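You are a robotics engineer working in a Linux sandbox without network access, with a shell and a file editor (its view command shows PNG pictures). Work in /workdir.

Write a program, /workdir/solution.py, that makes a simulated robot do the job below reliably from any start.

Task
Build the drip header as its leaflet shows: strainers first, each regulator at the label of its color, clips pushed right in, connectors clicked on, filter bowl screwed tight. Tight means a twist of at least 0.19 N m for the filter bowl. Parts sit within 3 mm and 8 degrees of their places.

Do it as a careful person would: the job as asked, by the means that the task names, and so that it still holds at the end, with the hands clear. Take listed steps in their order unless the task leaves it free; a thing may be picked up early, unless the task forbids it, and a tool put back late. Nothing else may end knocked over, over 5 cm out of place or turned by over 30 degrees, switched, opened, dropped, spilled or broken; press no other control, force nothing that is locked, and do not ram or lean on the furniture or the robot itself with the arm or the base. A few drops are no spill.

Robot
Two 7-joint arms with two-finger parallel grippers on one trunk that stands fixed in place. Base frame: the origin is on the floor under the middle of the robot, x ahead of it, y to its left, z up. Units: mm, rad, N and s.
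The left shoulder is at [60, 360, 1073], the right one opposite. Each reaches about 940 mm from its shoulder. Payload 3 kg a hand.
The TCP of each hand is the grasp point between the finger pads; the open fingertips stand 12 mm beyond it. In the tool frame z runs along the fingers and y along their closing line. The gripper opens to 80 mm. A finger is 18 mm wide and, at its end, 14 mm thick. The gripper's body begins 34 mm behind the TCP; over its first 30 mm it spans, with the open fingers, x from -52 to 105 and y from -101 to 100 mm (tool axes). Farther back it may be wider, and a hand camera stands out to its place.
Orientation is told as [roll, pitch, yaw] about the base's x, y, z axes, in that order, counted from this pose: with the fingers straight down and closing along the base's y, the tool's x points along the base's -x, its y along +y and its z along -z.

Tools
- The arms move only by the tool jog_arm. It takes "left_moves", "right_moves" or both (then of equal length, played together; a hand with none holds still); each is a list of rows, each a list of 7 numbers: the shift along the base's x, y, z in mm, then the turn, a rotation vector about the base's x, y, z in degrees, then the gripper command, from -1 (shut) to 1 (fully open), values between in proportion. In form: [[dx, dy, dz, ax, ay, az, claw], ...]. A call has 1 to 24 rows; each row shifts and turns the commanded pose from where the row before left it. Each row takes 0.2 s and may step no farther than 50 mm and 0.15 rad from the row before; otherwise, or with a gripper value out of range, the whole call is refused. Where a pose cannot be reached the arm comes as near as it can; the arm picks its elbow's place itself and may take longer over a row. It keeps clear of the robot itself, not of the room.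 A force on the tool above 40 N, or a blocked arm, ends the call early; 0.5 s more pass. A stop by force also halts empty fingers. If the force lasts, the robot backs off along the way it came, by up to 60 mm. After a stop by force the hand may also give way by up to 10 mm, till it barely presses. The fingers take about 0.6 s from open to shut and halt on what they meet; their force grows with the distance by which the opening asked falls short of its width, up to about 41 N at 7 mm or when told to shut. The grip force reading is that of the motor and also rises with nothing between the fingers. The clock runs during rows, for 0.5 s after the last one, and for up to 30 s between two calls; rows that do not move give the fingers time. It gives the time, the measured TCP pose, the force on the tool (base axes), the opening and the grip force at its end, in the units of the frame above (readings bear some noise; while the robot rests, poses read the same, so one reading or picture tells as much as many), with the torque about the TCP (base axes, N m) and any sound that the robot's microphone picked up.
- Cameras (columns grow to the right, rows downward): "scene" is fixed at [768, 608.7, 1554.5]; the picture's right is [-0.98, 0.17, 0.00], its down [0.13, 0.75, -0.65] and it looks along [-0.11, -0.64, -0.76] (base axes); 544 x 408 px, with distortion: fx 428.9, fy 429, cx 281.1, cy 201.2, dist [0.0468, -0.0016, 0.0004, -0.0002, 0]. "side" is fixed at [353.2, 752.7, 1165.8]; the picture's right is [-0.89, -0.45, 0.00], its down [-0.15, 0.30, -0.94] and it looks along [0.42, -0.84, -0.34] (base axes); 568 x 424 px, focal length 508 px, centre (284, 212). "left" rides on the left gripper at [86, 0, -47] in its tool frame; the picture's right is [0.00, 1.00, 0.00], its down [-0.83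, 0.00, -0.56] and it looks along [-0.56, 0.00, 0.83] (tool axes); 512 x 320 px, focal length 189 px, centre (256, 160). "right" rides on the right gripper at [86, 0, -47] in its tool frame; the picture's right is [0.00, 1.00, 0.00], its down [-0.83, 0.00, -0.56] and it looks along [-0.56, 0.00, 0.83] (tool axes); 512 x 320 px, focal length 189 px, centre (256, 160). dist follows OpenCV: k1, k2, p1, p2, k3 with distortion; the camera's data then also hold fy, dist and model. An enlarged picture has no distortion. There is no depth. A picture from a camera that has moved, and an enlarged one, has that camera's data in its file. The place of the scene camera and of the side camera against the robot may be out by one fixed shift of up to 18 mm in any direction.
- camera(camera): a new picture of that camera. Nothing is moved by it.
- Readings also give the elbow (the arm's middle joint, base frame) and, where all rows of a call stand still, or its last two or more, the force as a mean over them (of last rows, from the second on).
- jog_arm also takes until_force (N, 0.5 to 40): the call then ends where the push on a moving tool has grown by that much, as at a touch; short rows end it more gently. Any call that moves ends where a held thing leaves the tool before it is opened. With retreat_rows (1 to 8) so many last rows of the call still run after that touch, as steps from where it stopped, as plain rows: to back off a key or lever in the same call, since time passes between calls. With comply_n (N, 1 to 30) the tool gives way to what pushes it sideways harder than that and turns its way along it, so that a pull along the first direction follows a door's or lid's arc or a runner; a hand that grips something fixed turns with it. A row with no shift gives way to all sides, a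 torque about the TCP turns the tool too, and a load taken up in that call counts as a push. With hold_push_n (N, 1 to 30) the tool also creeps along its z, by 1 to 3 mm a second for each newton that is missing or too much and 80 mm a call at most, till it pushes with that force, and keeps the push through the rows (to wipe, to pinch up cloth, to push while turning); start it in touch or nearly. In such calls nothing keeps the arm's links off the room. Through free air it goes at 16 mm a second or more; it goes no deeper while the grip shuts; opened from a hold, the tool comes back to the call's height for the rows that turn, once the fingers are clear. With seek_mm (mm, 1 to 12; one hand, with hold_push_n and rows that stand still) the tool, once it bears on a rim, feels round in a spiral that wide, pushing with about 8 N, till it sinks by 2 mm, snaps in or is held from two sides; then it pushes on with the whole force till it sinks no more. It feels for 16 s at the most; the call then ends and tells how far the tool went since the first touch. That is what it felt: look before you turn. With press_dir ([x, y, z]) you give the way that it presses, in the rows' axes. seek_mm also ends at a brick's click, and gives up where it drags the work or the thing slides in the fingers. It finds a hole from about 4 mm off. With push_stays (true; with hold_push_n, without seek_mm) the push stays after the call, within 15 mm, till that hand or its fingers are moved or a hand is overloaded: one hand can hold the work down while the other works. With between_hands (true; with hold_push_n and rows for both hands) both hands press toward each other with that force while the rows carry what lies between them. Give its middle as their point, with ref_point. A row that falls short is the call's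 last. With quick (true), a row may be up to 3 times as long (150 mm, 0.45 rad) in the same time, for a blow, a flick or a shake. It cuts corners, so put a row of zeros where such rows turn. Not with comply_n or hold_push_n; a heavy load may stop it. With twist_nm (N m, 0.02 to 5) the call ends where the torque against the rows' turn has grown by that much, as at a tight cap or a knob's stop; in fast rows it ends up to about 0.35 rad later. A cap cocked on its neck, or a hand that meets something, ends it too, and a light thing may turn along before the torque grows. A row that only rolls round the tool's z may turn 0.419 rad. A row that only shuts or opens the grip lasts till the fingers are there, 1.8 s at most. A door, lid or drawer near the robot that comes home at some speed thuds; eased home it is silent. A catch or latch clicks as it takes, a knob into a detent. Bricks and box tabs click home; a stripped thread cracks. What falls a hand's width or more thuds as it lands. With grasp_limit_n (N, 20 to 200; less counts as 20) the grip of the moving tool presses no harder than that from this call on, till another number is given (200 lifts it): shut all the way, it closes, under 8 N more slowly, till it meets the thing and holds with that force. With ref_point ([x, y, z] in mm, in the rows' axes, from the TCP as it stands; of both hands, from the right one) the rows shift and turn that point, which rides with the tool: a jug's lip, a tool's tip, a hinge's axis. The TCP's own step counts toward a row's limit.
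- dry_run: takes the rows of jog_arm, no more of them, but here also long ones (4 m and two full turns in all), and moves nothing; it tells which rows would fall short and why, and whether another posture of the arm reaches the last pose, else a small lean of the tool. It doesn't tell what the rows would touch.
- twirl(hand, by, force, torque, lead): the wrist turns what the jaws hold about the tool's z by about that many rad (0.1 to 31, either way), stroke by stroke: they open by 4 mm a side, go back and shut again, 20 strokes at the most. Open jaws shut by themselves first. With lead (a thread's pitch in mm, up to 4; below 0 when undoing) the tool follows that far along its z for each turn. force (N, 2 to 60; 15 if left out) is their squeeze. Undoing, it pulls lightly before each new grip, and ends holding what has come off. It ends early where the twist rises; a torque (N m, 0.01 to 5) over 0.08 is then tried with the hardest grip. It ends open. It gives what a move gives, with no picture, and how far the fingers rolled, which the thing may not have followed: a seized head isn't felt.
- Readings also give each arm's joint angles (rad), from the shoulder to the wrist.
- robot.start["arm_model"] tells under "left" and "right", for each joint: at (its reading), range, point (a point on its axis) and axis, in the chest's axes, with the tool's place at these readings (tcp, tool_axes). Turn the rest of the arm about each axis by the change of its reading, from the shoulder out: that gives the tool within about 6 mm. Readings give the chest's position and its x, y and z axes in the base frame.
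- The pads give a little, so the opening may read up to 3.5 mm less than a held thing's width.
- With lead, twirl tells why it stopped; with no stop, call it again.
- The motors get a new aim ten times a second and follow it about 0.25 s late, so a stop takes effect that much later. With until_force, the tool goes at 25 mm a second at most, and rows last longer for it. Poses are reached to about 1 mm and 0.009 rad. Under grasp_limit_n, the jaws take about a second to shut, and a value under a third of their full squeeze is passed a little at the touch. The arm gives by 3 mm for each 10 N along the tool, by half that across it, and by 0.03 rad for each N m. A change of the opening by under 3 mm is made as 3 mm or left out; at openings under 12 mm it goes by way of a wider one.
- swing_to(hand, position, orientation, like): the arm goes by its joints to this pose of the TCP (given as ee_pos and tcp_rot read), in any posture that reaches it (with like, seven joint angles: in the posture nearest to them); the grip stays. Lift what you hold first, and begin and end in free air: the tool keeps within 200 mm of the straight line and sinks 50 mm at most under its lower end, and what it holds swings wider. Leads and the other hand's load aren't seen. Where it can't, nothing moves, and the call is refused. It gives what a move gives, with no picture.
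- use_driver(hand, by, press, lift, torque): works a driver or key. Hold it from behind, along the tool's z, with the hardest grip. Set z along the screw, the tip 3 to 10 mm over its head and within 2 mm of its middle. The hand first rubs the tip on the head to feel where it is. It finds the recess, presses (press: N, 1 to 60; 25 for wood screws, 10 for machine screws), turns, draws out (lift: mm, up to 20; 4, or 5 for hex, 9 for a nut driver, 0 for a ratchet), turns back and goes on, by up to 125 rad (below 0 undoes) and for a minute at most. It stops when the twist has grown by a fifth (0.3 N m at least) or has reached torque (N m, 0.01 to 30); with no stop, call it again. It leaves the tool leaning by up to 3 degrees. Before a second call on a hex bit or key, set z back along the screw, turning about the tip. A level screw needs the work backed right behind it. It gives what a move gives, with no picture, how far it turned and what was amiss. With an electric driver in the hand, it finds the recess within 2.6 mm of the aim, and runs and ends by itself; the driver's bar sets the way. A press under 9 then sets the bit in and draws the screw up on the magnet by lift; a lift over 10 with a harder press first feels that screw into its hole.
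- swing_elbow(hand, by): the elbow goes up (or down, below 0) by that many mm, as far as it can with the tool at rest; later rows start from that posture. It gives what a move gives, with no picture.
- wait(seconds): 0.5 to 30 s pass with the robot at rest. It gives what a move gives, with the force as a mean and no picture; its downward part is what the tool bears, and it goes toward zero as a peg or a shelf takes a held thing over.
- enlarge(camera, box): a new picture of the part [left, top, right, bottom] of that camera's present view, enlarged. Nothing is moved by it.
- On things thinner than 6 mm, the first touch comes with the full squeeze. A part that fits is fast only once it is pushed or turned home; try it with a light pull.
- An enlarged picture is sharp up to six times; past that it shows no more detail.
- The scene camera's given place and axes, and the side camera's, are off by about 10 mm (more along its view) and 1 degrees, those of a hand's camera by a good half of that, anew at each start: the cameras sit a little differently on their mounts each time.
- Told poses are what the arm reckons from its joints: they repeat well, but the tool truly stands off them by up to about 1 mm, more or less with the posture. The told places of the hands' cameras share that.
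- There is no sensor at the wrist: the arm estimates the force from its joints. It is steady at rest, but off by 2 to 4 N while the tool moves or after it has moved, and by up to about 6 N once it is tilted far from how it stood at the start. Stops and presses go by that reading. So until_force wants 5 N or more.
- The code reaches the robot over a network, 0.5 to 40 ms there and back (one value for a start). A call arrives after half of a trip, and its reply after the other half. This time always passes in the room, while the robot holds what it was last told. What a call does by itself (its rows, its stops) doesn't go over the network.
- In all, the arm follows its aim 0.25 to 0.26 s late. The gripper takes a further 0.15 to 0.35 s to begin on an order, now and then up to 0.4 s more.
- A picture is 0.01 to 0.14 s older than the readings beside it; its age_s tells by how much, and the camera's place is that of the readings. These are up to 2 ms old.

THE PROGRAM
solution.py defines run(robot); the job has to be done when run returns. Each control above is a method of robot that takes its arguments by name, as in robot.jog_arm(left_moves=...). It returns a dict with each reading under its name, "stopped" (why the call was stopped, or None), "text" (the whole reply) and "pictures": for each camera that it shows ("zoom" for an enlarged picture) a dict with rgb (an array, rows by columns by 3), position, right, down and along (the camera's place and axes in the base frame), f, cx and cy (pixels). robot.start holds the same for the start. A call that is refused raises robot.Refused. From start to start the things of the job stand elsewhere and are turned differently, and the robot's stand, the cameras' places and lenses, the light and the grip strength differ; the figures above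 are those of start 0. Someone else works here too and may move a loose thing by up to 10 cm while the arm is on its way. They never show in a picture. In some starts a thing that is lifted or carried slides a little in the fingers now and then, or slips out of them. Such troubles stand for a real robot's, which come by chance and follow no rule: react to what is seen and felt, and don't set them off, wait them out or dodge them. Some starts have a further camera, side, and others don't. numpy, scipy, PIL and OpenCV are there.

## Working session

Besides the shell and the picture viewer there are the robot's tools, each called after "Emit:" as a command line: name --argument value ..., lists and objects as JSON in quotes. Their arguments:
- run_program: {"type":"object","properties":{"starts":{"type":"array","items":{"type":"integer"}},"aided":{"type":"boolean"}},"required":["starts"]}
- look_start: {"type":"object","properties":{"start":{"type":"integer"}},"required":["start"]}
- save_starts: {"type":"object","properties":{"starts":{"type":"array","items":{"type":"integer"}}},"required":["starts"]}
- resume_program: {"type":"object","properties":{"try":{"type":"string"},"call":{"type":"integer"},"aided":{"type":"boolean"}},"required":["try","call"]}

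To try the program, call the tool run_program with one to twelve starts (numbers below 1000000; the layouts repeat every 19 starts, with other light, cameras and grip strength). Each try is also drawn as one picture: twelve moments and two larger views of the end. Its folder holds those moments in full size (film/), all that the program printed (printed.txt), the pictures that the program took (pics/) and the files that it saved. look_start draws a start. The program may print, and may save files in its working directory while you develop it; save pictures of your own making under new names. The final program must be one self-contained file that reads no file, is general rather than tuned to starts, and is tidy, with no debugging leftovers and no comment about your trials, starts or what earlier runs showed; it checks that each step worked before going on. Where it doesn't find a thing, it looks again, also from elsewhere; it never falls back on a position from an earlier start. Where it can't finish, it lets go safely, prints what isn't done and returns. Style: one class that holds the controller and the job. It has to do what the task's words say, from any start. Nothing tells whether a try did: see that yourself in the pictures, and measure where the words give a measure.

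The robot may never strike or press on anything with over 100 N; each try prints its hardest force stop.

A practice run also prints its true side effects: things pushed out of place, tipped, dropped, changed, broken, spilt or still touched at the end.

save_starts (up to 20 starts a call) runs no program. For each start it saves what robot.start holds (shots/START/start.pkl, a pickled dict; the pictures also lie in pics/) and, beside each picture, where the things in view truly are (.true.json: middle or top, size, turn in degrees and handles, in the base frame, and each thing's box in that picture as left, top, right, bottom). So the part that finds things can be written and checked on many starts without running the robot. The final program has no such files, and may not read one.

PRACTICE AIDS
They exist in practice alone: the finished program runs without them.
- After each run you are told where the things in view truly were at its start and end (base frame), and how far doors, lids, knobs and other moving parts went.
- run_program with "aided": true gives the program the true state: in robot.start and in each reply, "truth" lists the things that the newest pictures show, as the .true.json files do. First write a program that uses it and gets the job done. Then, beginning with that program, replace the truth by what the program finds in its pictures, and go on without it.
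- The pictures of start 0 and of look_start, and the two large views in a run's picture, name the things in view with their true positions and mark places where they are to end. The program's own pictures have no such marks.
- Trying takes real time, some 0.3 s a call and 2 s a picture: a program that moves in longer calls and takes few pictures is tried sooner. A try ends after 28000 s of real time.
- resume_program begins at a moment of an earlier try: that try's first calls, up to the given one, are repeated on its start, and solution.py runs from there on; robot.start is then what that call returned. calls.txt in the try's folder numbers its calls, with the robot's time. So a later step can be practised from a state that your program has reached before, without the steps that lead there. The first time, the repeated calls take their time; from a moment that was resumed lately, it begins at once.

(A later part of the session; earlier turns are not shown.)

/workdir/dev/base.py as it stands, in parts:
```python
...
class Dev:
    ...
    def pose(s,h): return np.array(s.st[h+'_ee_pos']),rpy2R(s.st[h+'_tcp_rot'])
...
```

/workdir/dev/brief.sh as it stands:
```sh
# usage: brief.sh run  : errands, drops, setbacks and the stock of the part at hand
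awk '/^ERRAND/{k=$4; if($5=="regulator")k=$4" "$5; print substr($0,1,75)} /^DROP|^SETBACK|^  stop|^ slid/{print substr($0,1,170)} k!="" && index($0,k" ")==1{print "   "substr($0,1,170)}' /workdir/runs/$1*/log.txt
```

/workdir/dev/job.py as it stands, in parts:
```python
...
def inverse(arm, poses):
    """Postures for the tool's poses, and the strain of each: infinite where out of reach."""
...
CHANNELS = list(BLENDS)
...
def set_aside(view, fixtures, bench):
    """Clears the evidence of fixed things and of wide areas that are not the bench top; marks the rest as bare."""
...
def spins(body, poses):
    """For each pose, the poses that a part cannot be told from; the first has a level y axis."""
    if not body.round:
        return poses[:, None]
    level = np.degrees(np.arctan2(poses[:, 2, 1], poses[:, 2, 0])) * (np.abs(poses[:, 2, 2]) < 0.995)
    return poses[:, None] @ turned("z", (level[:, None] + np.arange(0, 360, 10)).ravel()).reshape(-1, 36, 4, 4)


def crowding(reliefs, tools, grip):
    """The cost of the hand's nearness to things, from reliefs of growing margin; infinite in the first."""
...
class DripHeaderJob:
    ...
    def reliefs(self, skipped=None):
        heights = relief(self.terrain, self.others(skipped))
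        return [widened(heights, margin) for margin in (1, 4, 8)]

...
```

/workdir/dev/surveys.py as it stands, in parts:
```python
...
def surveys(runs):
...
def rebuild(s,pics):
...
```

```bash
cd /workdir && cat src/p5_room.py src/p8_dev.py; cat dev/exp.sh; cat dev/surveys.py; cat /tmp/s2.py
```

```text
# ---------------------------------------------------------------- room for the hands

MAP_ORIGIN, MAP_SIZE = np.array([350, -750]), (850, 1500)


def relief(terrain, things):
    """The height of the bench and all that stands on it, in cells of a millimetre."""
    layer = np.zeros_like(terrain)
    pieces = [placed(each.pose, piece.corners) for each in things for piece in each.body.pieces]
    for corners in sorted(pieces, key=lambda corners: corners[:, 2].max()):
        fill(layer, (corners[:, :2] - MAP_ORIGIN)[:, ::-1], 0, corners[:, 2].max())
    return np.maximum(terrain, layer)


def widened(heights, margin):
    outline = cv2.MORPH_ELLIPSE if margin < 10 else cv2.MORPH_RECT
    return cv2.dilate(heights, cv2.getStructuringElement(outline, (2 * margin + 1,) * 2))


def overlap(heights, poses, points):
    """For each pose: how deep the deepest of the points lies in a relief."""
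    frames = np.float32(shifted(*-MAP_ORIGIN) @ poses)[:, :3]
    x, y, z = np.einsum("nij,jp->inp", frames, np.float32(np.c_[points, np.ones(len(points))].T), optimize=True)
    cells = x.astype(np.int32) * MAP_SIZE[1] + y.astype(np.int32)
    return (heights.take(cells, mode="clip") - z).max(-1)


def chart(views, bench):
    """Where the views show bare bench, and a terrain that rises steeply over whatever stands behind that."""
    x, y = np.meshgrid(*(np.arange(0, size, 5) + start for size, start in zip(MAP_SIZE, MAP_ORIGIN)), indexing="ij")
    points = np.stack([x, y, np.full(x.shape, bench)], -1)
    votes = sum(sampled(view.bare, *project(view, points)[::2]) for view in views)
    bare = cv2.morphologyEx(np.uint8(votes > 0), cv2.MORPH_CLOSE, np.ones((3, 3))) > 0
    depths = np.cumsum(np.cumsum(~bare & (np.cumsum(bare, 0) > 20), 0) > 0, 0)
    rises = cv2.dilate(np.float32(np.minimum(10 * depths + 20 * (depths > 0), 290)), np.ones((1, 13)))
    return tuple(np.kron(cells, np.ones((5, 5))).astype(np.float32) for cells in (bare, bench + rises))


def spins(body, poses):
    """For each pose, the poses that a part cannot be told from; the first has a level y axis."""
    if not body.round:
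        return poses[:, None]
    level = np.degrees(np.arctan2(poses[:, 2, 1], poses[:, 2, 0])) * (np.abs(poses[:, 2, 2]) < 0.995)
    return poses[:, None] @ turned("z", (level[:, None] + np.arange(0, 360, 10)).ravel()).reshape(-1, 36, 4, 4)


def crowding(reliefs, tools, grip):
    """The cost of the hand's nearness to things, from reliefs of growing margin; infinite in the first."""
    points, shut = hand_points(grip.opening), hand_points(grip.width, fingers_only=True)
    costs = np.where(overlap(reliefs[0], tools, np.r_[shut, points[::29]]) < -0.8, 0, np.inf)
    touching = np.flatnonzero(costs == 0)
    for heights, cost in zip(reliefs[::-1], (1, 4, np.inf)):
        touching = touching[overlap(heights, tools[touching], points) > -0.8]
        costs[touching] = cost
    return costs


def cheapest(holds, count):
    """Which grips are among the cheapest of those that will do."""
    costs = holds[0].min((0, 1))
    return np.isfinite(costs) & (costs <= np.sort(costs)[count - 1])


def levelled(part, tool):
    """The tool's pose, turned about a lying round part's axis till the fingers are level."""
    axis = part.pose[:3, 2]
    if not part.body.round or abs(axis @ tool[:3, 1]) > 0.5 or abs(axis[2]) > 0.8:
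        return tool
    return nudged(tool, np.r_[0, 0, 0, -axis * tool[2, 1] / np.cross(axis, tool[:3, 1])[2]], part.pose[:3, 3])


import pickle, time
DUMP = True


def log(*words):
    np.set_printoptions(precision=2, suppress=True, linewidth=250)
    text = " ".join(str(round(float(w), 2) if isinstance(w, (float, np.floating)) else w) for w in words)
    with open("log.txt", "a") as f:
        f.write(text + "\n")


def dump(tag, name, pose, views, others, count=[0]):
    if DUMP:
        count[0] += 1
        pickle.dump(dict(tag=tag, name=name, pose=pose, others=[(getattr(o, "name", name), o.pose) for o in others],
                         views=[dict(hand=v.hand, tool=v.tool, mount=v.camera.mount, tint=v.camera.tint, f=v.f, centre=v.centre,
                                     png=cv2.imencode(".jpg", v.rgb, [1, 97, cv2.IMWRITE_JPEG_SAMPLING_FACTOR, cv2.IMWRITE_JPEG_SAMPLING_FACTOR_444])[1],
                                     hand_poses=[h.pose for h in v.own_hand]) for v in views]), open(f"dump{count[0]:03d}.pkl", "wb"))


def save(j):
    t = j.readings["time"]
    pickle.dump(dict(time=t, fixed=[(f.name, f.pose) for f in j.fixed], loose=[(f.name, f.pose) for f in j.loose], headers=j.headers,
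                     cameras=j.cameras, arms={h: {k: v for k, v in vars(a).items() if k in ("zero", "limits", "tool", "points", "axes")} for h, a in j.arms.items()},
                     places=j.places, bare=np.uint8(j.bare[::5, ::5]), terrain=np.float32(j.terrain[::5, ::5] - j.bench).astype(np.float16),
                     unparked=j.unparked, openings=j.openings), open(f"state{int(t):04d}.pkl", "wb"))
# usage: exp.sh experiment.py  (solution.py = job + loader + experiment)
sh /workdir/dev/build.sh; cat /workdir/dev/job.py /workdir/dev/resume.py $1 > /workdir/solution.py
# replays of the re-surveys of earlier runs
from dumps import *
import re,os
job.log=lambda *a:None
def surveys(runs):
    out=[]
    for run in sorted(sum([glob.glob(f'/workdir/runs/{r}*') for r in runs.split(',')],[])):
        pics=sorted(glob.glob(run+'/pics/*_zoom.json'),key=lambda f:int(os.path.basename(f).split('_')[0]))
        times=[float(l.split()[1]) for l in open(run+'/calls.txt') if 'enlarge' in l]
        if len(pics)!=len(times): continue
        fs=[json.load(open(p))['f'] for p in pics]
        for s in sorted(glob.glob(run+'/state*.pkl')):
            t=int(s[-8:-4]); k=max(i for i,x in enumerate(times) if x<t+1.05)
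            if k>=11 and all(abs(f-257.2)<1 for f in fs[k-11:k+1]): out.append((s,pics[k-11:k+1]))
    return out
def rebuild(s,pics):
    S=pickle.load(open(s,'rb')); j=DripHeaderJob(Record(start=pickle.load(open('/workdir/shots/0/start.pkl','rb'))))
    j.fixed=[Record(name=n,pose=p,body=B(n)) if n in('header','rack') else thing(n,p) for n,p in S['fixed']]
    j.loose=[thing(n,p) for n,p in S['loose']]; j.header,j.headers,j.cameras,j.places=j.fixed[0],S['headers'],S['cameras'],S['places']; j.bench=j.header.pose[2,3]
    j.bare=np.kron(S['bare'],np.ones((5,5))).astype(np.float32); j.terrain=(np.kron(S['terrain'].astype(np.float32),np.ones((5,5)))+j.bench).astype(np.float32)
    V=[]
    for i,p in enumerate(pics):
        d=json.load(open(p)); E=np.eye(4); E[:3,:3]=Rotation.from_matrix(np.c_[d['right'],d['down'],d['along']]).as_matrix(); E[:3,3]=d['position']
        hand='left' if i<6 else 'right'
        v=Record(hand=hand,tool=E@inverted(TOLD_MOUNT),camera=j.cameras[hand],f=d['f'],centre=np.array([d['cx'],d['cy']]))
        v.rgb=cv2.imread(p[:-4]+'png')[...,::-1].copy(); v.smooth=cv2.GaussianBlur(v.rgb.astype(np.float32),(0,0),.7)
        v.own_hand=[Record(body=FINGER,pose=v.tool@turned('z',a)@shifted(y=40)) for a in(0,180)]+[Record(body=PALM,pose=v.tool)]; v.open=~np.any([silhouette(v,e.body.pieces,e.pose,1) for e in v.own_hand],0)
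        v.evidence=colour_evidence(v); V.append(v)
    return j,V
from surveys import *
from multiprocessing import Pool
S=surveys('019,022,028,029')
seen=set(); R=[]
for s,p in S:
    st=pickle.load(open(s,'rb'))
    key=(s[:-14],tuple(sorted((n,tuple((P[:2,3]/25).round())) for n,P in st['loose'] if abs(P[2,2])<.9 and n not in('connector',))))
    if key in seen: continue
    seen.add(key); R.append((s,p))
def one(a):
    j,V=rebuild(*a); old=j.loose; L=[]; job.log=lambda *w:L.append(w); t=time.time()
    j.take_stock(V)
    return a[0][14:]+f' {len(j.loose)}/{len(j.places)} {time.time()-t:.0f}s '+' | '.join(l[0][:5]+' '+w for l in L for w in l[2:] if float(w.split('/')[-1])<0.6 or (abs(float(w.split()[-2]))<.9 and l[0] not in('connector','bowl')))
with Pool(2) as p:
    for r in p.imap(one,R): print(r,flush=True)
```

```bash
cd /workdir && grep -n "^connector\|^bowl" runs/038_start47/log.txt | head -3; sed -n '/ERRAND 738.1/,/SETBACK 968/p' runs/038_start47/log.txt | cut -c1-260; echo; grep -n "^bowl" runs/038_start58/log.txt | head -4;  sed -n '/ERRAND 1047/,/SETBACK 1113/p' runs/038_start58/log.txt | cut -c1-260; cat > /tmp/m.py <<'E'
from surveys import *
import sys
S=surveys(sys.argv[1]); print([s[-8:-4] for s,p in S])
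s,p=S[int(sys.argv[2])]
ims=[cv2.imread(f[:-4]+'png') for f in p]
idx=eval(sys.argv[3])
ims=[ims[i] for i in idx]
while len(ims)%3: ims.append(ims[0]*0)
cv2.imwrite('/tmp/m.png',np.vstack([np.hstack(ims[i:i+3]) for i in range(0,len(ims),3)]))
E
dev/py /tmp/m.py 038_start47 0 "[0,2,3,4,5,10]"; cp /tmp/m.png /tmp/m47.png; dev/py /tmp/m.py 038_start58 2 "[0,1,2,3,4,5]"
```

```text
9:connector 4 [ 649. -436.  753.] 0.00 0.70/0.75 [ 631. -244.  753.] 0.00 0.64/0.74 [ 656. -353.  754.] 0.00 0.69/0.66 [680. -98. 753.] 0.00 0.51/0.66
10:bowl 1 [773. 276. 766.] 0.00 0.67/0.77
175:connector 1
ERRAND 738.1 insert connector right 0.57 -65.0 26.9 [ 644.33 -434.67  757.08] [-0.69  0.13 -0.71] [ 0.66  0.24 -0.71]
 hover [ 0.65 -0.67 -1.6 ] [-0. -0.  0.] 0.66 0.96
 hover [ 0.82 -0.82 -2.04] [-0.   -0.01  0.  ] 0.74 0.96
 grip 26.2 29.2
 grip 26.0 28.6
 held [ 0.53 -0.59  0.06] [ 0.09  0.32 -0.07] 0.64
 base [-0.  0.  0.] 0.0
 base [ 0.08  0.11 -0.05] 0.85
 eased 11.01 [-2.7  0.6  1.9]
 pushed 0.01 [-2.9 -0.5  5.5] ['heard: snap']
 seated -0.0:0.66/0.95 5.9:0.40/0.67 9.9:0.18/0.54 15.6:0.05/0.47 [-0.44 -0.87 -0.05] [-0.    0.01 -0.  ]
ERRAND 790.0 insert connector right 1.12 0.0 26.9 [ 651.04 -351.93  757.08] [-0.56  0.1  -0.82] [ 0.82 -0.   -0.57]
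 hover [ 0.79 -0.54 -1.66] [-0.  0. -0.] 0.64 0.94
 hover [ 0.97 -0.33 -1.78] [-0.  0. -0.] 0.71 0.94
 grip 26.2 28.6
 grip 26.2 29.2
 held [-0.36 -0.47  0.55] [ 0.12  0.04 -0.17] 0.72
 base [-0.  0.  0.] 0.0
 base [ 0.01  0.31 -0.1 ] 0.74
 eased 8.8 [-1.4  0.5 -2.7]
 pushed -0.06 [ 0.2 -0.2  2.5] ['heard: snap']
 seated -0.4:0.62/0.98 5.6:0.40/0.60 11.7:0.12/0.54 15.2:-0.07/0.48 [-0.12  0.26 -0.37] [0. 0. 0.]
ERRAND 833.8 insert connector right 1.83 -130.0 26.9 [ 630.92 -249.13  757.08] [ 0.03 -0.71 -0.71] [-0.24  0.66 -0.71]
 hover [ 0.57  0.27 -1.77] [0. 0. 0.] 0.67 0.96
 hover [ 0.52  0.49 -2.38] [0.01 0.   0.01] 0.73 0.96
 grip 26.2 28.7
 grip 26.2 29.0
 held [ 0.14 -0.52  0.29] [ 0.05 -0.55 -0.04] 0.78
 base [-0.04 -0.07 -0.14] 0.1
 base [0.57 0.45 0.29] 0.79
 eased 9.15 [-2.6 -0.3  0.2]
 pushed 0.25 [-3.2  0.   4.1] ['heard: snap']
 seated 0.0:0.71/0.97 6.3:0.48/0.68 9.6:0.35/0.54 14.6:0.28/0.57 [0.76 0.33 0.01] [-0.01 -0.01 -0.  ]
ERRAND 875.8 set_down connector left 16.48 [610.95 119.   753.58] 44 [678.14 -95.83 757.03] [ 0.52 -0.38 -0.77] [ 0. -0. -1.]
 hover [-0.56  0.39 -1.96] [-0.02  0.01 -0.  ] 0.72 0.94
 hover [-0.77  0.28 -2.94] [-0.03  0.02 -0.  ] 0.78 0.96
 grip 43.5 29.0
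  stop 908.0 stopped in row 21 (left hand): the held thing left the tool; the commanded pose is now the measured one
SETBACK 908.0 the left arm was stopped: stopped in row 21 (left hand): the held thing left the tool; the commanded pose is now the measured one
connector 1
bowl 1 [773. 275. 766.] 0.00 0.61/0.73
screen 1 [889. 360. 770.] 1.00 0.63/0.79
SETBACK 968.0 no connector was found that can be taken to its place

10:bowl 1 [907. 276. 765.] 0.00 0.58/0.68
136:bowl 1 [907. 276. 765.] 0.00 0.53/0.65
208:bowl 1 [1005.  250.  766.] 0.00 0.55/0.73
210:bowl 1 [1008.  241.  765.] 0.00 0.46/0.45
ERRAND 1047.0 insert bowl left 1.64 90.0 48 [882.53 281.69 765.69] [ 0.41 -0.1  -0.91] [ 0.   -0.91 -0.42]
 hover [ 0.65 -0.7   0.4 ] [-0.01 -0.02 -0.01] 0.6 0.94
 hover [ 0.82 -0.73  0.48] [-0.01 -0.03 -0.01] -0.03 0.59
SETBACK 1051.9 the bowl is not where it was
 seated -1.0:-0.15/0.58 5.8:0.06/0.51 9.0:-0.02/0.48 15.4:0.01/0.42 [-1.05 -2.13 -1.01] [-0.01  0.01 -0.  ]
bowl 1 [1005.  250.  766.] 0.00 0.55/0.73
SETBACK 1113.2 no bowl was found that can be taken to its place
['0968', '1033', '1096', '1160', '1221', '1283', '1348', '1414', '1481', '1545', '1610', '1677', '1744', '1809']
['0777', '1113', '1172', '1231', '1293', '1355', '1417', '1479', '1540', '1602', '1666', '1728', '1791', '1854', '1917']
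```

View /tmp/m47.png

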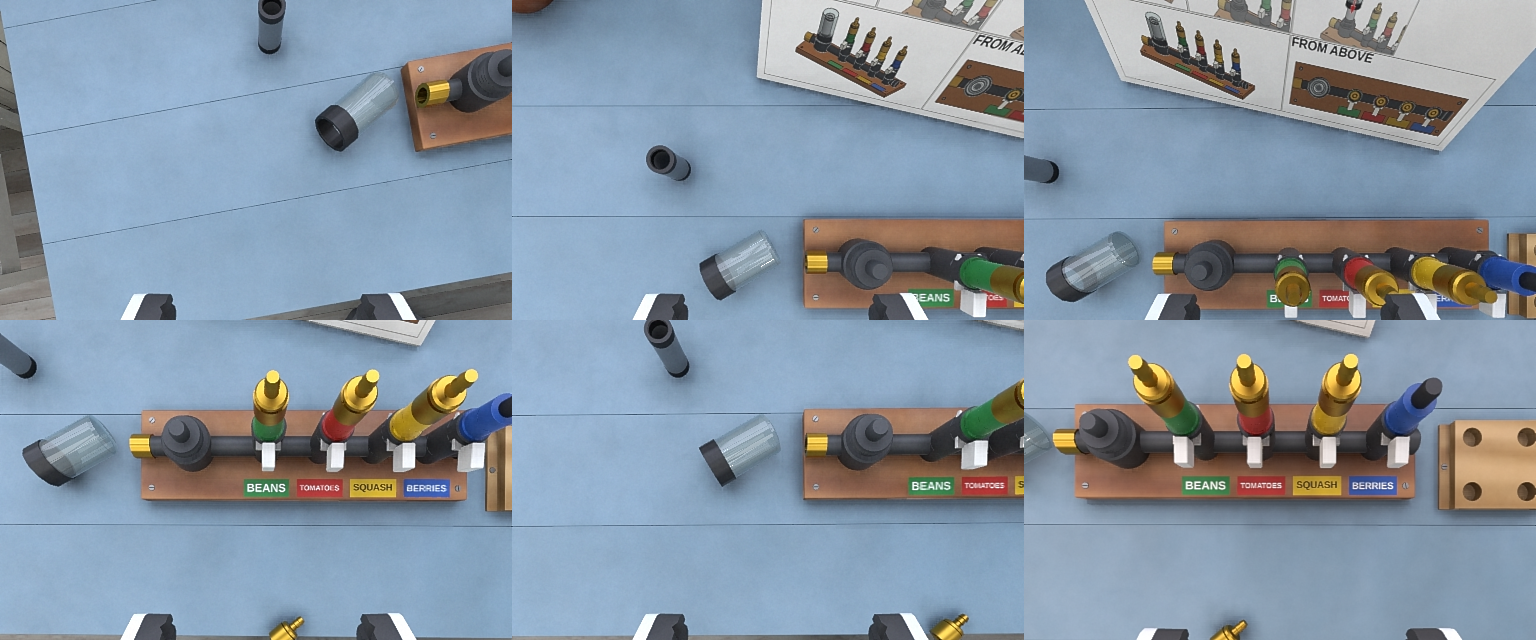

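View /tmp/m.png

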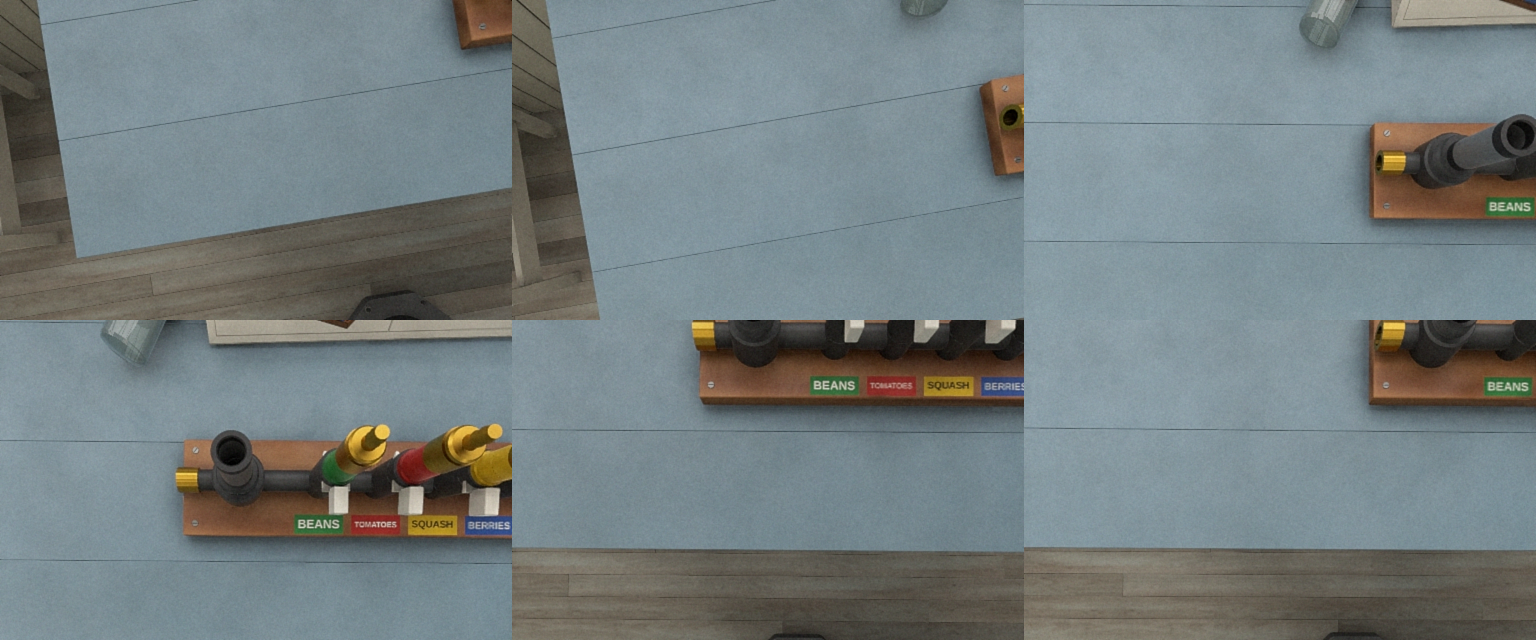

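```bash
cd /workdir && cat > /tmp/a.py <<'E'
from surveys import *
S=surveys('038_start58')
s,p=S[1]
j,V=rebuild(s,p)
np.set_printoptions(precision=2,suppress=True,linewidth=200)
b=j.loose[0]; print(b.name,b.pose)
arm=j.arms['left']; print(arm.limits, arm.points)
kind=b.kind
tools = spins(kind.body, b.pose[None])[:, None] @ np.array([g.pose for g in kind.grips])[:, None]
level=(np.abs(tools[...,2,1])<.15)&(tools[...,2,2]<-.2)
R=j.reliefs(b); flat=[np.full_like(R[0],j.bench)]*3
for gi,g in enumerate(kind.grips):
    T=tools[0,gi][level[0,gi]]
    if len(T)==0 or g.opening<60: continue
    d=np.linalg.norm(T[:, :3, 3] - 200 * T[:, :3, 2] - arm.points[1], axis=1)
    if d.min()<830: print(gi,T[0,:3,3],T[0,:3,2],T[0,2,0].round(2),d,inverse(arm,T)[1],crowding(R,T,g),crowding(flat,T,g))
print(j.terrain[580:720:10,940:1060:10]-j.bench)
E
dev/py /tmp/a.py; dev/py /tmp/m.py 038_start47 1 "[4,10,11,5,3,9]";  cp /tmp/m.png /tmp/m1.png; dev/py /tmp/m.py 038_start47 2 "[4,10,11,5,3,9]"; python3 -c "
import cv2,numpy as np
cv2.imwrite('/tmp/m.png',np.vstack([cv2.imread('/tmp/m1.png')[:320],cv2.imread('/tmp/m.png')[:320]]))"
```

```text
bowl [[  -0.     -0.41   -0.91 1044.23]
 [   0.     -0.91    0.41  232.43]
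 [  -1.      0.      0.    765.69]
 [   0.      0.      0.      1.  ]]
[[-2.86 -1.73 -2.86  0.1  -2.86 -0.58 -3.65]
 [ 2.86  1.73  2.86  3.04  2.86  3.12  2.08]] [[  60.   360.  1073. ]
 [  60.   360.  1073. ]
 [  45.4  363.6 1388.6]
 [ 123.2  336.6 1392.6]
 [ 484.2  211.6 1301.4]
 [ 484.2  211.6 1301.4]
 [ 567.4  182.9 1194.5]]
0 [982.15 260.2  765.69] [ 0.7  -0.31 -0.64] 0.77 [803.33] [inf] [0.] [0.]
2 [982.15 260.2  765.69] [ 0.7  -0.31 -0.64] -0.77 [803.33] [inf] [inf] [inf]
4 [982.15 260.2  765.69] [ 0.86 -0.38 -0.34] 0.94 [788.04] [inf] [inf] [inf]
6 [982.15 260.2  765.69] [ 0.86 -0.38 -0.34] -0.94 [788.04] [inf] [inf] [inf]
12 [982.15 260.2  765.69] [ 0.86 -0.38 -0.34] -0.94 [788.04] [inf] [inf] [inf]
14 [982.15 260.2  765.69] [ 0.86 -0.38 -0.34] 0.94 [788.04] [inf] [inf] [inf]
16 [982.15 260.2  765.69] [ 0.75 -0.33 -0.57] -0.82 [796.93] [inf] [inf] [inf]
18 [982.15 260.2  765.69] [ 0.75 -0.33 -0.57] 0.82 [796.93] [inf] [0.] [0.]
20 [982.15 260.2  765.69] [ 0.65 -0.29 -0.71] -0.71 [811.31] [inf] [inf] [inf]
22 [982.15 260.2  765.69] [ 0.65 -0.29 -0.71] 0.71 [811.31] [inf] [0.] [0.]
[[ -0.  -0.  -0.  -0.  -0.  -0.  -0.  -0.  -0.  -0.  -0.  -0.]
 [ -0.  -0.  -0.  -0.  -0.  -0.  -0.  -0.  -0.  -0.  -0.  -0.]
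 [ -0.  -0.  -0.  -0.  -0.  -0.  -0.  -0.  -0.  -0.  -0.  -0.]
 [ -0.  -0.  -0.  -0.  -0.  -0.  -0.  -0.  -0.  -0.  -0.  -0.]
 [ -0.  -0.  -0.  -0.  -0.  -0.  -0.  -0.  -0.  -0.  -0.  -0.]
 [ -0.  -0.  -0.  -0.  -0.  -0.  -0.  -0.  -0.  -0.  -0.  -0.]
 [ -0.  -0.  -0.  -0.  -0.  -0.  -0.  -0.  -0.  -0.  -0.  -0.]
 [ 30.  -0.  -0.  -0.  -0.  -0.  -0.  -0.  -0.  -0.  -0.  -0.]
 [ 50.  30.  -0.  -0.  -0.  -0.  -0.  -0.  -0.  -0.  -0.  -0.]
 [ 70.  50.  -0.  -0.  -0.  -0.  -0.  -0.  -0.  -0.  -0.  -0.]
 [ 90.  70.  -0.  -0.  -0.  -0.  -0.  -0.  -0.  -0.  -0.  -0.]
 [110.  90.  -0.  -0.  -0.  -0.  -0.  -0.  -0.  -0.  -0.  -0.]
 [130. 110.  -0.  -0.  -0.  -0.  -0.  -0.  -0.  -0.  -0.  -0.]
 [150. 130.  -0.  -0.  -0.  -0.  -0.  -0.  -0.  -0.  -0.  -0.]]
['0968', '1033', '1096', '1160', '1221', '1283', '1348', '1414', '1481', '1545', '1610', '1677', '1744', '1809']
['0968', '1033', '1096', '1160', '1221', '1283', '1348', '1414', '1481', '1545', '1610', '1677', '1744', '1809']
```

View /tmp/m.png

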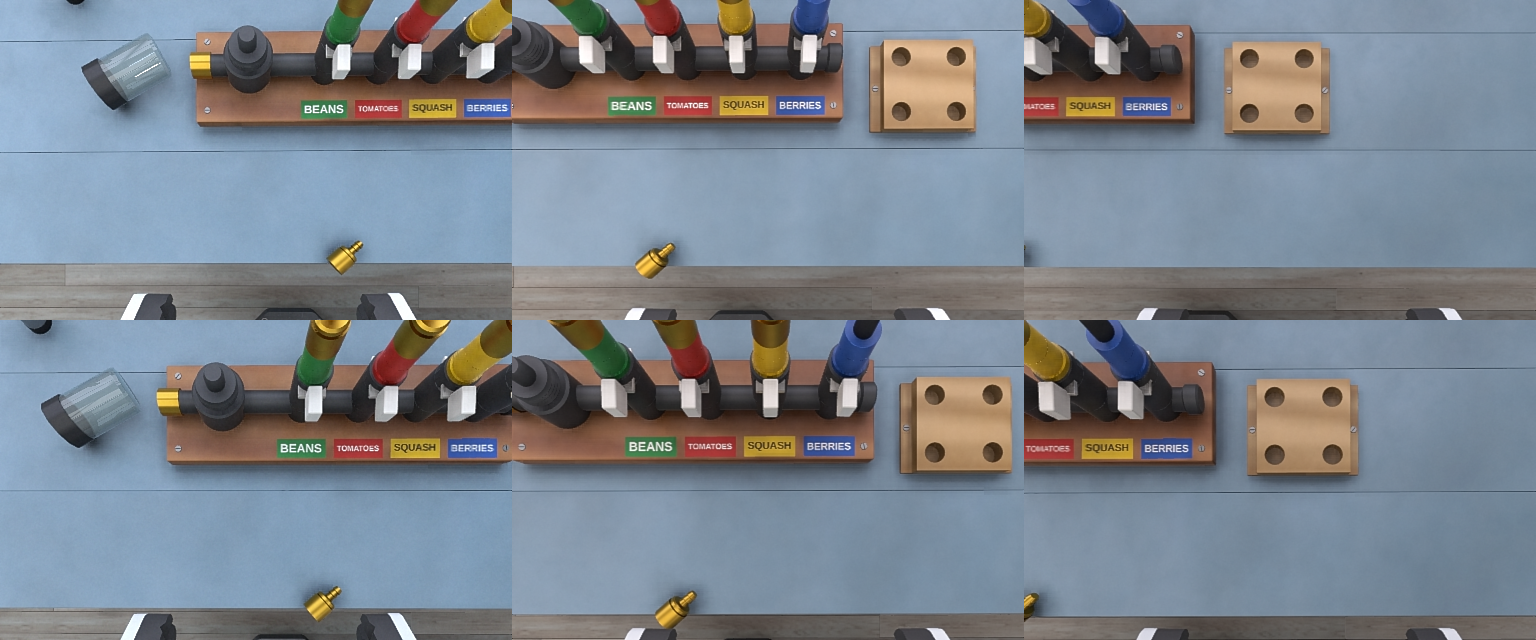

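```bash
cd /workdir && for r in runs/0{19,22,28,29,34,38}_*; do echo "$r: moved $(grep -c 'SETBACK.*not where it was' $r/log.txt) slips $(grep -c 'SETBACK.*left the tool\|SETBACK.*not in the fingers' $r/log.txt) $(grep 'SETBACK.*not where it was' $r/log.txt | head -3 | awk '{printf "%s %s %s; ", $2,$4,$5}')"; done
cat > /tmp/a.py <<'E'
from surveys import *
S=surveys('038_start47')
np.set_printoptions(precision=2,suppress=True,linewidth=200)
j,V=rebuild(*S[1])
print(CHANNELS)
ims=[]
for i in (4,10,2):
    v=V[i]; e0=v.evidence.copy(); set_aside(v,j.fixed,j.bench)
    wide=~v.bare&v.open
    print(e0[wide].mean(0))
    im=v.rgb[...,::-1].copy(); im[wide]=im[wide]//2+np.uint8([0,0,100]); ims.append(im)
cv2.imwrite('/tmp/m.png',np.hstack(ims))
E
dev/py /tmp/a.py
```

```text
runs/019_start19: moved 0 slips 0 
runs/019_start26: moved 0 slips 0 
runs/019_start27: moved 0 slips 0 
runs/019_start32: moved 0 slips 0 
runs/019_start34: moved 0 slips 2 
runs/019_start36: moved 0 slips 0 
runs/022_start20: moved 0 slips 0 
runs/022_start24: moved 1 slips 0 500.9 clip is; 
runs/022_start28: moved 0 slips 0 
runs/022_start31: moved 0 slips 0 
runs/022_start33: moved 0 slips 0 
runs/022_start53: moved 0 slips 1 
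runs/028_start29: moved 0 slips 0 
runs/028_start39: moved 0 slips 1 
runs/028_start43: moved 1 slips 0 1042.9 bowl is; 
runs/028_start45: moved 1 slips 0 1087.7 bowl is; 
runs/028_start52: moved 1 slips 1 1630.6 connector is; 
runs/028_start72: moved 0 slips 1 
runs/029_start21: moved 0 slips 1 
runs/029_start22: moved 0 slips 0 
runs/029_start23: moved 6 slips 1 833.8 clip is; 907.4 clip is; 1402.6 clip is; 
runs/029_start25: moved 0 slips 2 
runs/029_start30: moved 0 slips 0 
runs/029_start35: moved 0 slips 0 
runs/029_start37: moved 1 slips 0 506.6 clip is; 
runs/029_start50: moved 0 slips 1 
runs/034_start38: moved 0 slips 3 
runs/034_start40: moved 0 slips 0 
runs/034_start41: moved 0 slips 0 
runs/034_start42: moved 0 slips 0 
runs/034_start44: moved 1 slips 0 1107.7 connector is; 
runs/034_start56: moved 0 slips 0 
runs/034_start69: moved 1 slips 0 944.8 connector is; 
runs/034_start71: moved 0 slips 5 
runs/038_start46: moved 1 slips 0 796.3 connector is; 
runs/038_start47: moved 0 slips 1 
runs/038_start48: moved 0 slips 0 
runs/038_start49: moved 0 slips 0 
runs/038_start51: moved 0 slips 0 
runs/038_start54: moved 0 slips 0 
runs/038_start55: moved 0 slips 1 
runs/038_start58: moved 1 slips 0 1051.9 bowl is; 
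['bench', 'glass', 'white', 'dark', 'mesh', 'board', 'wood', 'yellow', 'red', 'green', 'blue', 'label', 'pane', 'steel']
[-0.82 -0.65  0.47  0.3   0.3  -0.8  -0.79 -0.79 -0.82 -0.86 -0.96 -0.77  0.35  0.78]
[-0.82 -0.66  0.49  0.29  0.29 -0.75 -0.73 -0.74 -0.79 -0.84 -0.95 -0.72  0.34  0.75]
[-0.51 -0.91  0.11 -0.77 -0.71 -0.75 -0.87 -0.92 -0.95 -0.97 -0.99 -0.89 -0.7   0.27]
```

View /tmp/m.png

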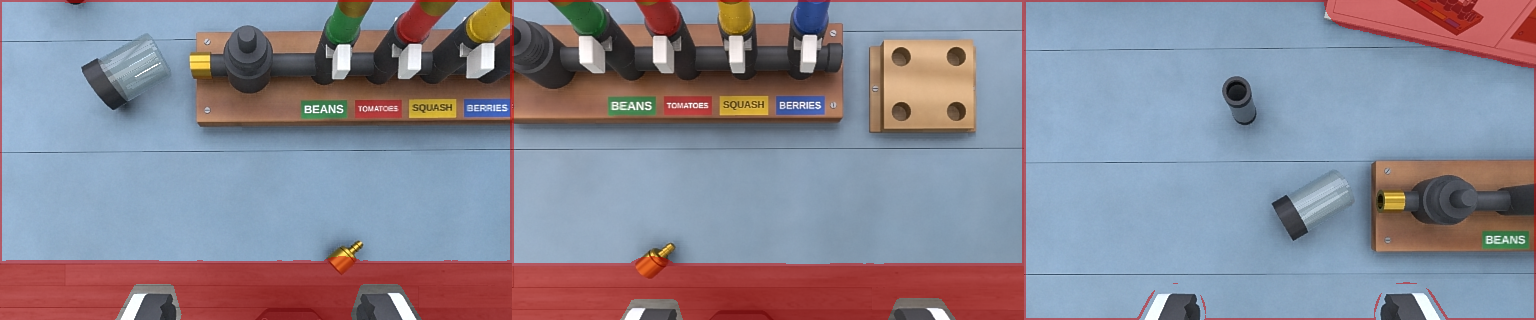

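```bash
cd /workdir && for r in runs/0{19,22,28,29,34,38}_*; do s=${r##*start}; echo "$((s%19)) $(grep -m1 '^bowl' $r/log.txt) $(grep -m1 '^screen' $r/log.txt)"; done | sort -n | awk '!a[$1]++'; for r in 022_start24 028_start43 028_start45 028_start52 029_start37 034_start44 034_start69 038_start46; do echo $r; sh dev/brief.sh $r | grep -B1 -A1 -m1 "not where" | cut -c1-200; grep -B3 -m1 "not where" runs/$r/log.txt | grep hover; done
```

```text
0 bowl 1 [927. 258. 766.] 0.00 0.75/0.80 screen 1 [725. 283. 770.] 1.00 0.65/0.70
1 bowl 1 [907. 276. 765.] 0.00 0.58/0.68 screen 1 [651. 231. 770.] 1.00 0.64/0.82
2 bowl 1 [811. 446. 765.] 0.00 0.69/0.79 screen 1 [584. 372. 770.] 1.00 0.55/0.68
3 bowl 1 [784. 148. 767.] 0.00 0.63/0.72 screen 1 [679. -49. 770.] 1.00 0.57/0.80
4 bowl 1 [811. 197. 766.] 0.00 0.58/0.72 screen 1 [804. 307. 770.] 1.00 0.70/0.86
5 bowl 1 [833. 305. 784.] 1.00 0.73/0.73 screen 1 [729. 415. 770.] 1.00 0.60/0.79
6 bowl 1 [771. 261. 766.] 0.00 0.70/0.74 screen 1 [930. 279. 770.] 1.00 0.74/0.84
7 bowl 1 [815. 230. 783.] 1.00 0.69/0.71 screen 1 [832. 331. 770.] 1.00 0.57/0.85
8 bowl 1 [872. 340. 766.] 0.00 0.41/0.68 screen 1 [655. 387. 770.] 1.00 0.48/0.70
9 bowl 1 [773. 276. 765.] 0.00 0.69/0.78 screen 1 [889. 360. 770.] 1.00 0.58/0.89
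10 bowl 1 [764. 270. 783.] 1.00 0.76/0.68 screen 1 [665. 154. 771.] 1.00 0.67/0.83
11 bowl 1 [824. 265. 783.] 1.00 0.71/0.76 screen 1 [626. 240. 770.] 1.00 0.67/0.77
12 bowl 1 [840. 407. 784.] 1.00 0.70/0.68 screen 1 [715. 346. 771.] 1.00 0.67/0.76
13 bowl 1 [768. 249. 783.] 1.00 0.79/0.73 screen 1 [695. 229. 770.] 1.00 0.68/0.81
14 bowl 1 [864. 305. 767.] 0.00 0.67/0.51 screen 1 [676. 126. 770.] 1.00 0.56/0.75
15 bowl 1 [912. 366. 766.] 0.00 0.48/0.61 screen 1 [680. 214. 770.] 1.00 0.65/0.73
16 bowl 1 [847. 273. 768.] 0.00 0.40/0.57 screen 1 [702. 354. 771.] 1.00 0.63/0.73
17 bowl 1 [808. 366. 765.] 0.00 0.47/0.63 screen 1 [593. 328. 770.] 1.00 0.60/0.80
18 bowl 1 [900. 157. 765.] 0.00 0.48/0.68 screen 1 [633. 197. 770.] 1.00 0.60/0.65
022_start24
ERRAND 491.1 insert clip right 1.27 -65.0 11.6 [622.16 -24.82 757.07] [-0.2
SETBACK 500.9 the clip is not where it was
   clip 4 [665. -34. 749.] 1.00 0.84/0.72 [655.  43. 749.] 1.00 0.84/0.69 [683. 108. 749.] 1.00 0.76/0.73 [ 572. -169.  749.] 1.00 0.79/0.64
 hover [-0.27  0.01  0.08] [-0.    0.02  0.  ] 0.82 0.99
 hover [-0.3  -0.    0.12] [-0.01  0.02  0.  ] -0.01 0.5
028_start43
ERRAND 1038.9 insert bowl left 0.02 90.0 48 [834.43 304.62 808.02] [ 0.57 -
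SETBACK 1042.9 the bowl is not where it was
   bowl 1 [903. 254. 783.] 1.00 0.62/0.63
 hover [-0.27  0.54 -0.42] [ 0.01  0.   -0.02] 0.58 0.92
 hover [-0.19  0.53 -0.32] [ 0.01 -0.   -0.03] -0.13 0.54
028_start45
ERRAND 1085.0 insert bowl left 0.02 90.0 48 [815.28 230.   807.91] [ 0.57 -
SETBACK 1087.7 the bowl is not where it was
   bowl 1 [904. 208. 782.] 1.00 0.66/0.66
 hover [ 0.88 -1.98  0.06] [-0.03 -0.    0.  ] -0.73 0.16
028_start52
ERRAND 1620.3 set_down connector right 14.26 [ 719.   -369.05  754.26] 44 [
SETBACK 1630.6 the connector is not where it was
   connector 1 [ 724. -291.  753.] 0.00 0.61/0.61
 hover [-0.16  0.46 -1.04] [-0.01  0.   -0.02] 0.66 0.92
 hover [-0.27  0.51 -1.24] [-0.01  0.   -0.02] -0.09 0.57
029_start37
ERRAND 499.1 insert clip right 0.86 -195.0 11.6 [ 606.73 -104.86  756.35] [
SETBACK 506.6 the clip is not where it was
   clip 4 [661. -38. 750.] 1.00 0.79/0.77 [631.  59. 750.] 1.00 0.72/0.67 [ 637. -195.  747.] 1.00 0.74/0.58 [ 677. -141.  749.] 1.00 0.79/0.53
 hover [-0.43 -0.18  0.35] [-0.02  0.01  0.01] 0.8 0.93
 hover [-0.43 -0.2   0.45] [-0.02  0.    0.01] -0.01 0.53
034_start44
ERRAND 1096.7 insert connector right 1.61 -195.0 26.9 [ 645.91 -382.28  756
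SETBACK 1107.7 the connector is not where it was
   connector 1 [ 625. -319.  754.] 0.00 0.62/0.50
 hover [-1.09 -0.59 -2.08] [ 0.   -0.   -0.01] 0.65 0.86
 hover [-1.46 -0.65 -3.21] [-0.   -0.   -0.01] -0.09 0.47
034_start69
ERRAND 937.1 insert connector right 1.34 -195.0 26.9 [ 787.63 -345.78  756.
SETBACK 944.8 the connector is not where it was
   connector 2 [ 838. -281.  753.] 0.00 0.66/0.62 [ 659. -243.  753.] 0.00 0.56/0.51
 hover [-0.01 -0.31 -1.35] [0.   0.   0.01] 0.65 0.89
 hover [ 0.1  -0.44 -1.91] [0.   0.   0.01] -0.08 0.43
038_start46
ERRAND 786.3 insert connector right 1.78 0.0 26.9 [ 728.73 -318.06  757.05]
SETBACK 796.3 the connector is not where it was
   connector 3 [ 684. -162.  754.] 0.00 0.74/0.69 [ 689. -223.  753.] 0.00 0.69/0.69 [ 664. -355.  754.] 0.00 0.58/0.71
 hover [-0.35 -0.13 -1.39] [ 0. -0.  0.] 0.68 0.95
 hover [-0.5  -0.22 -2.14] [ 0. -0.  0.] -0.07 0.47
```

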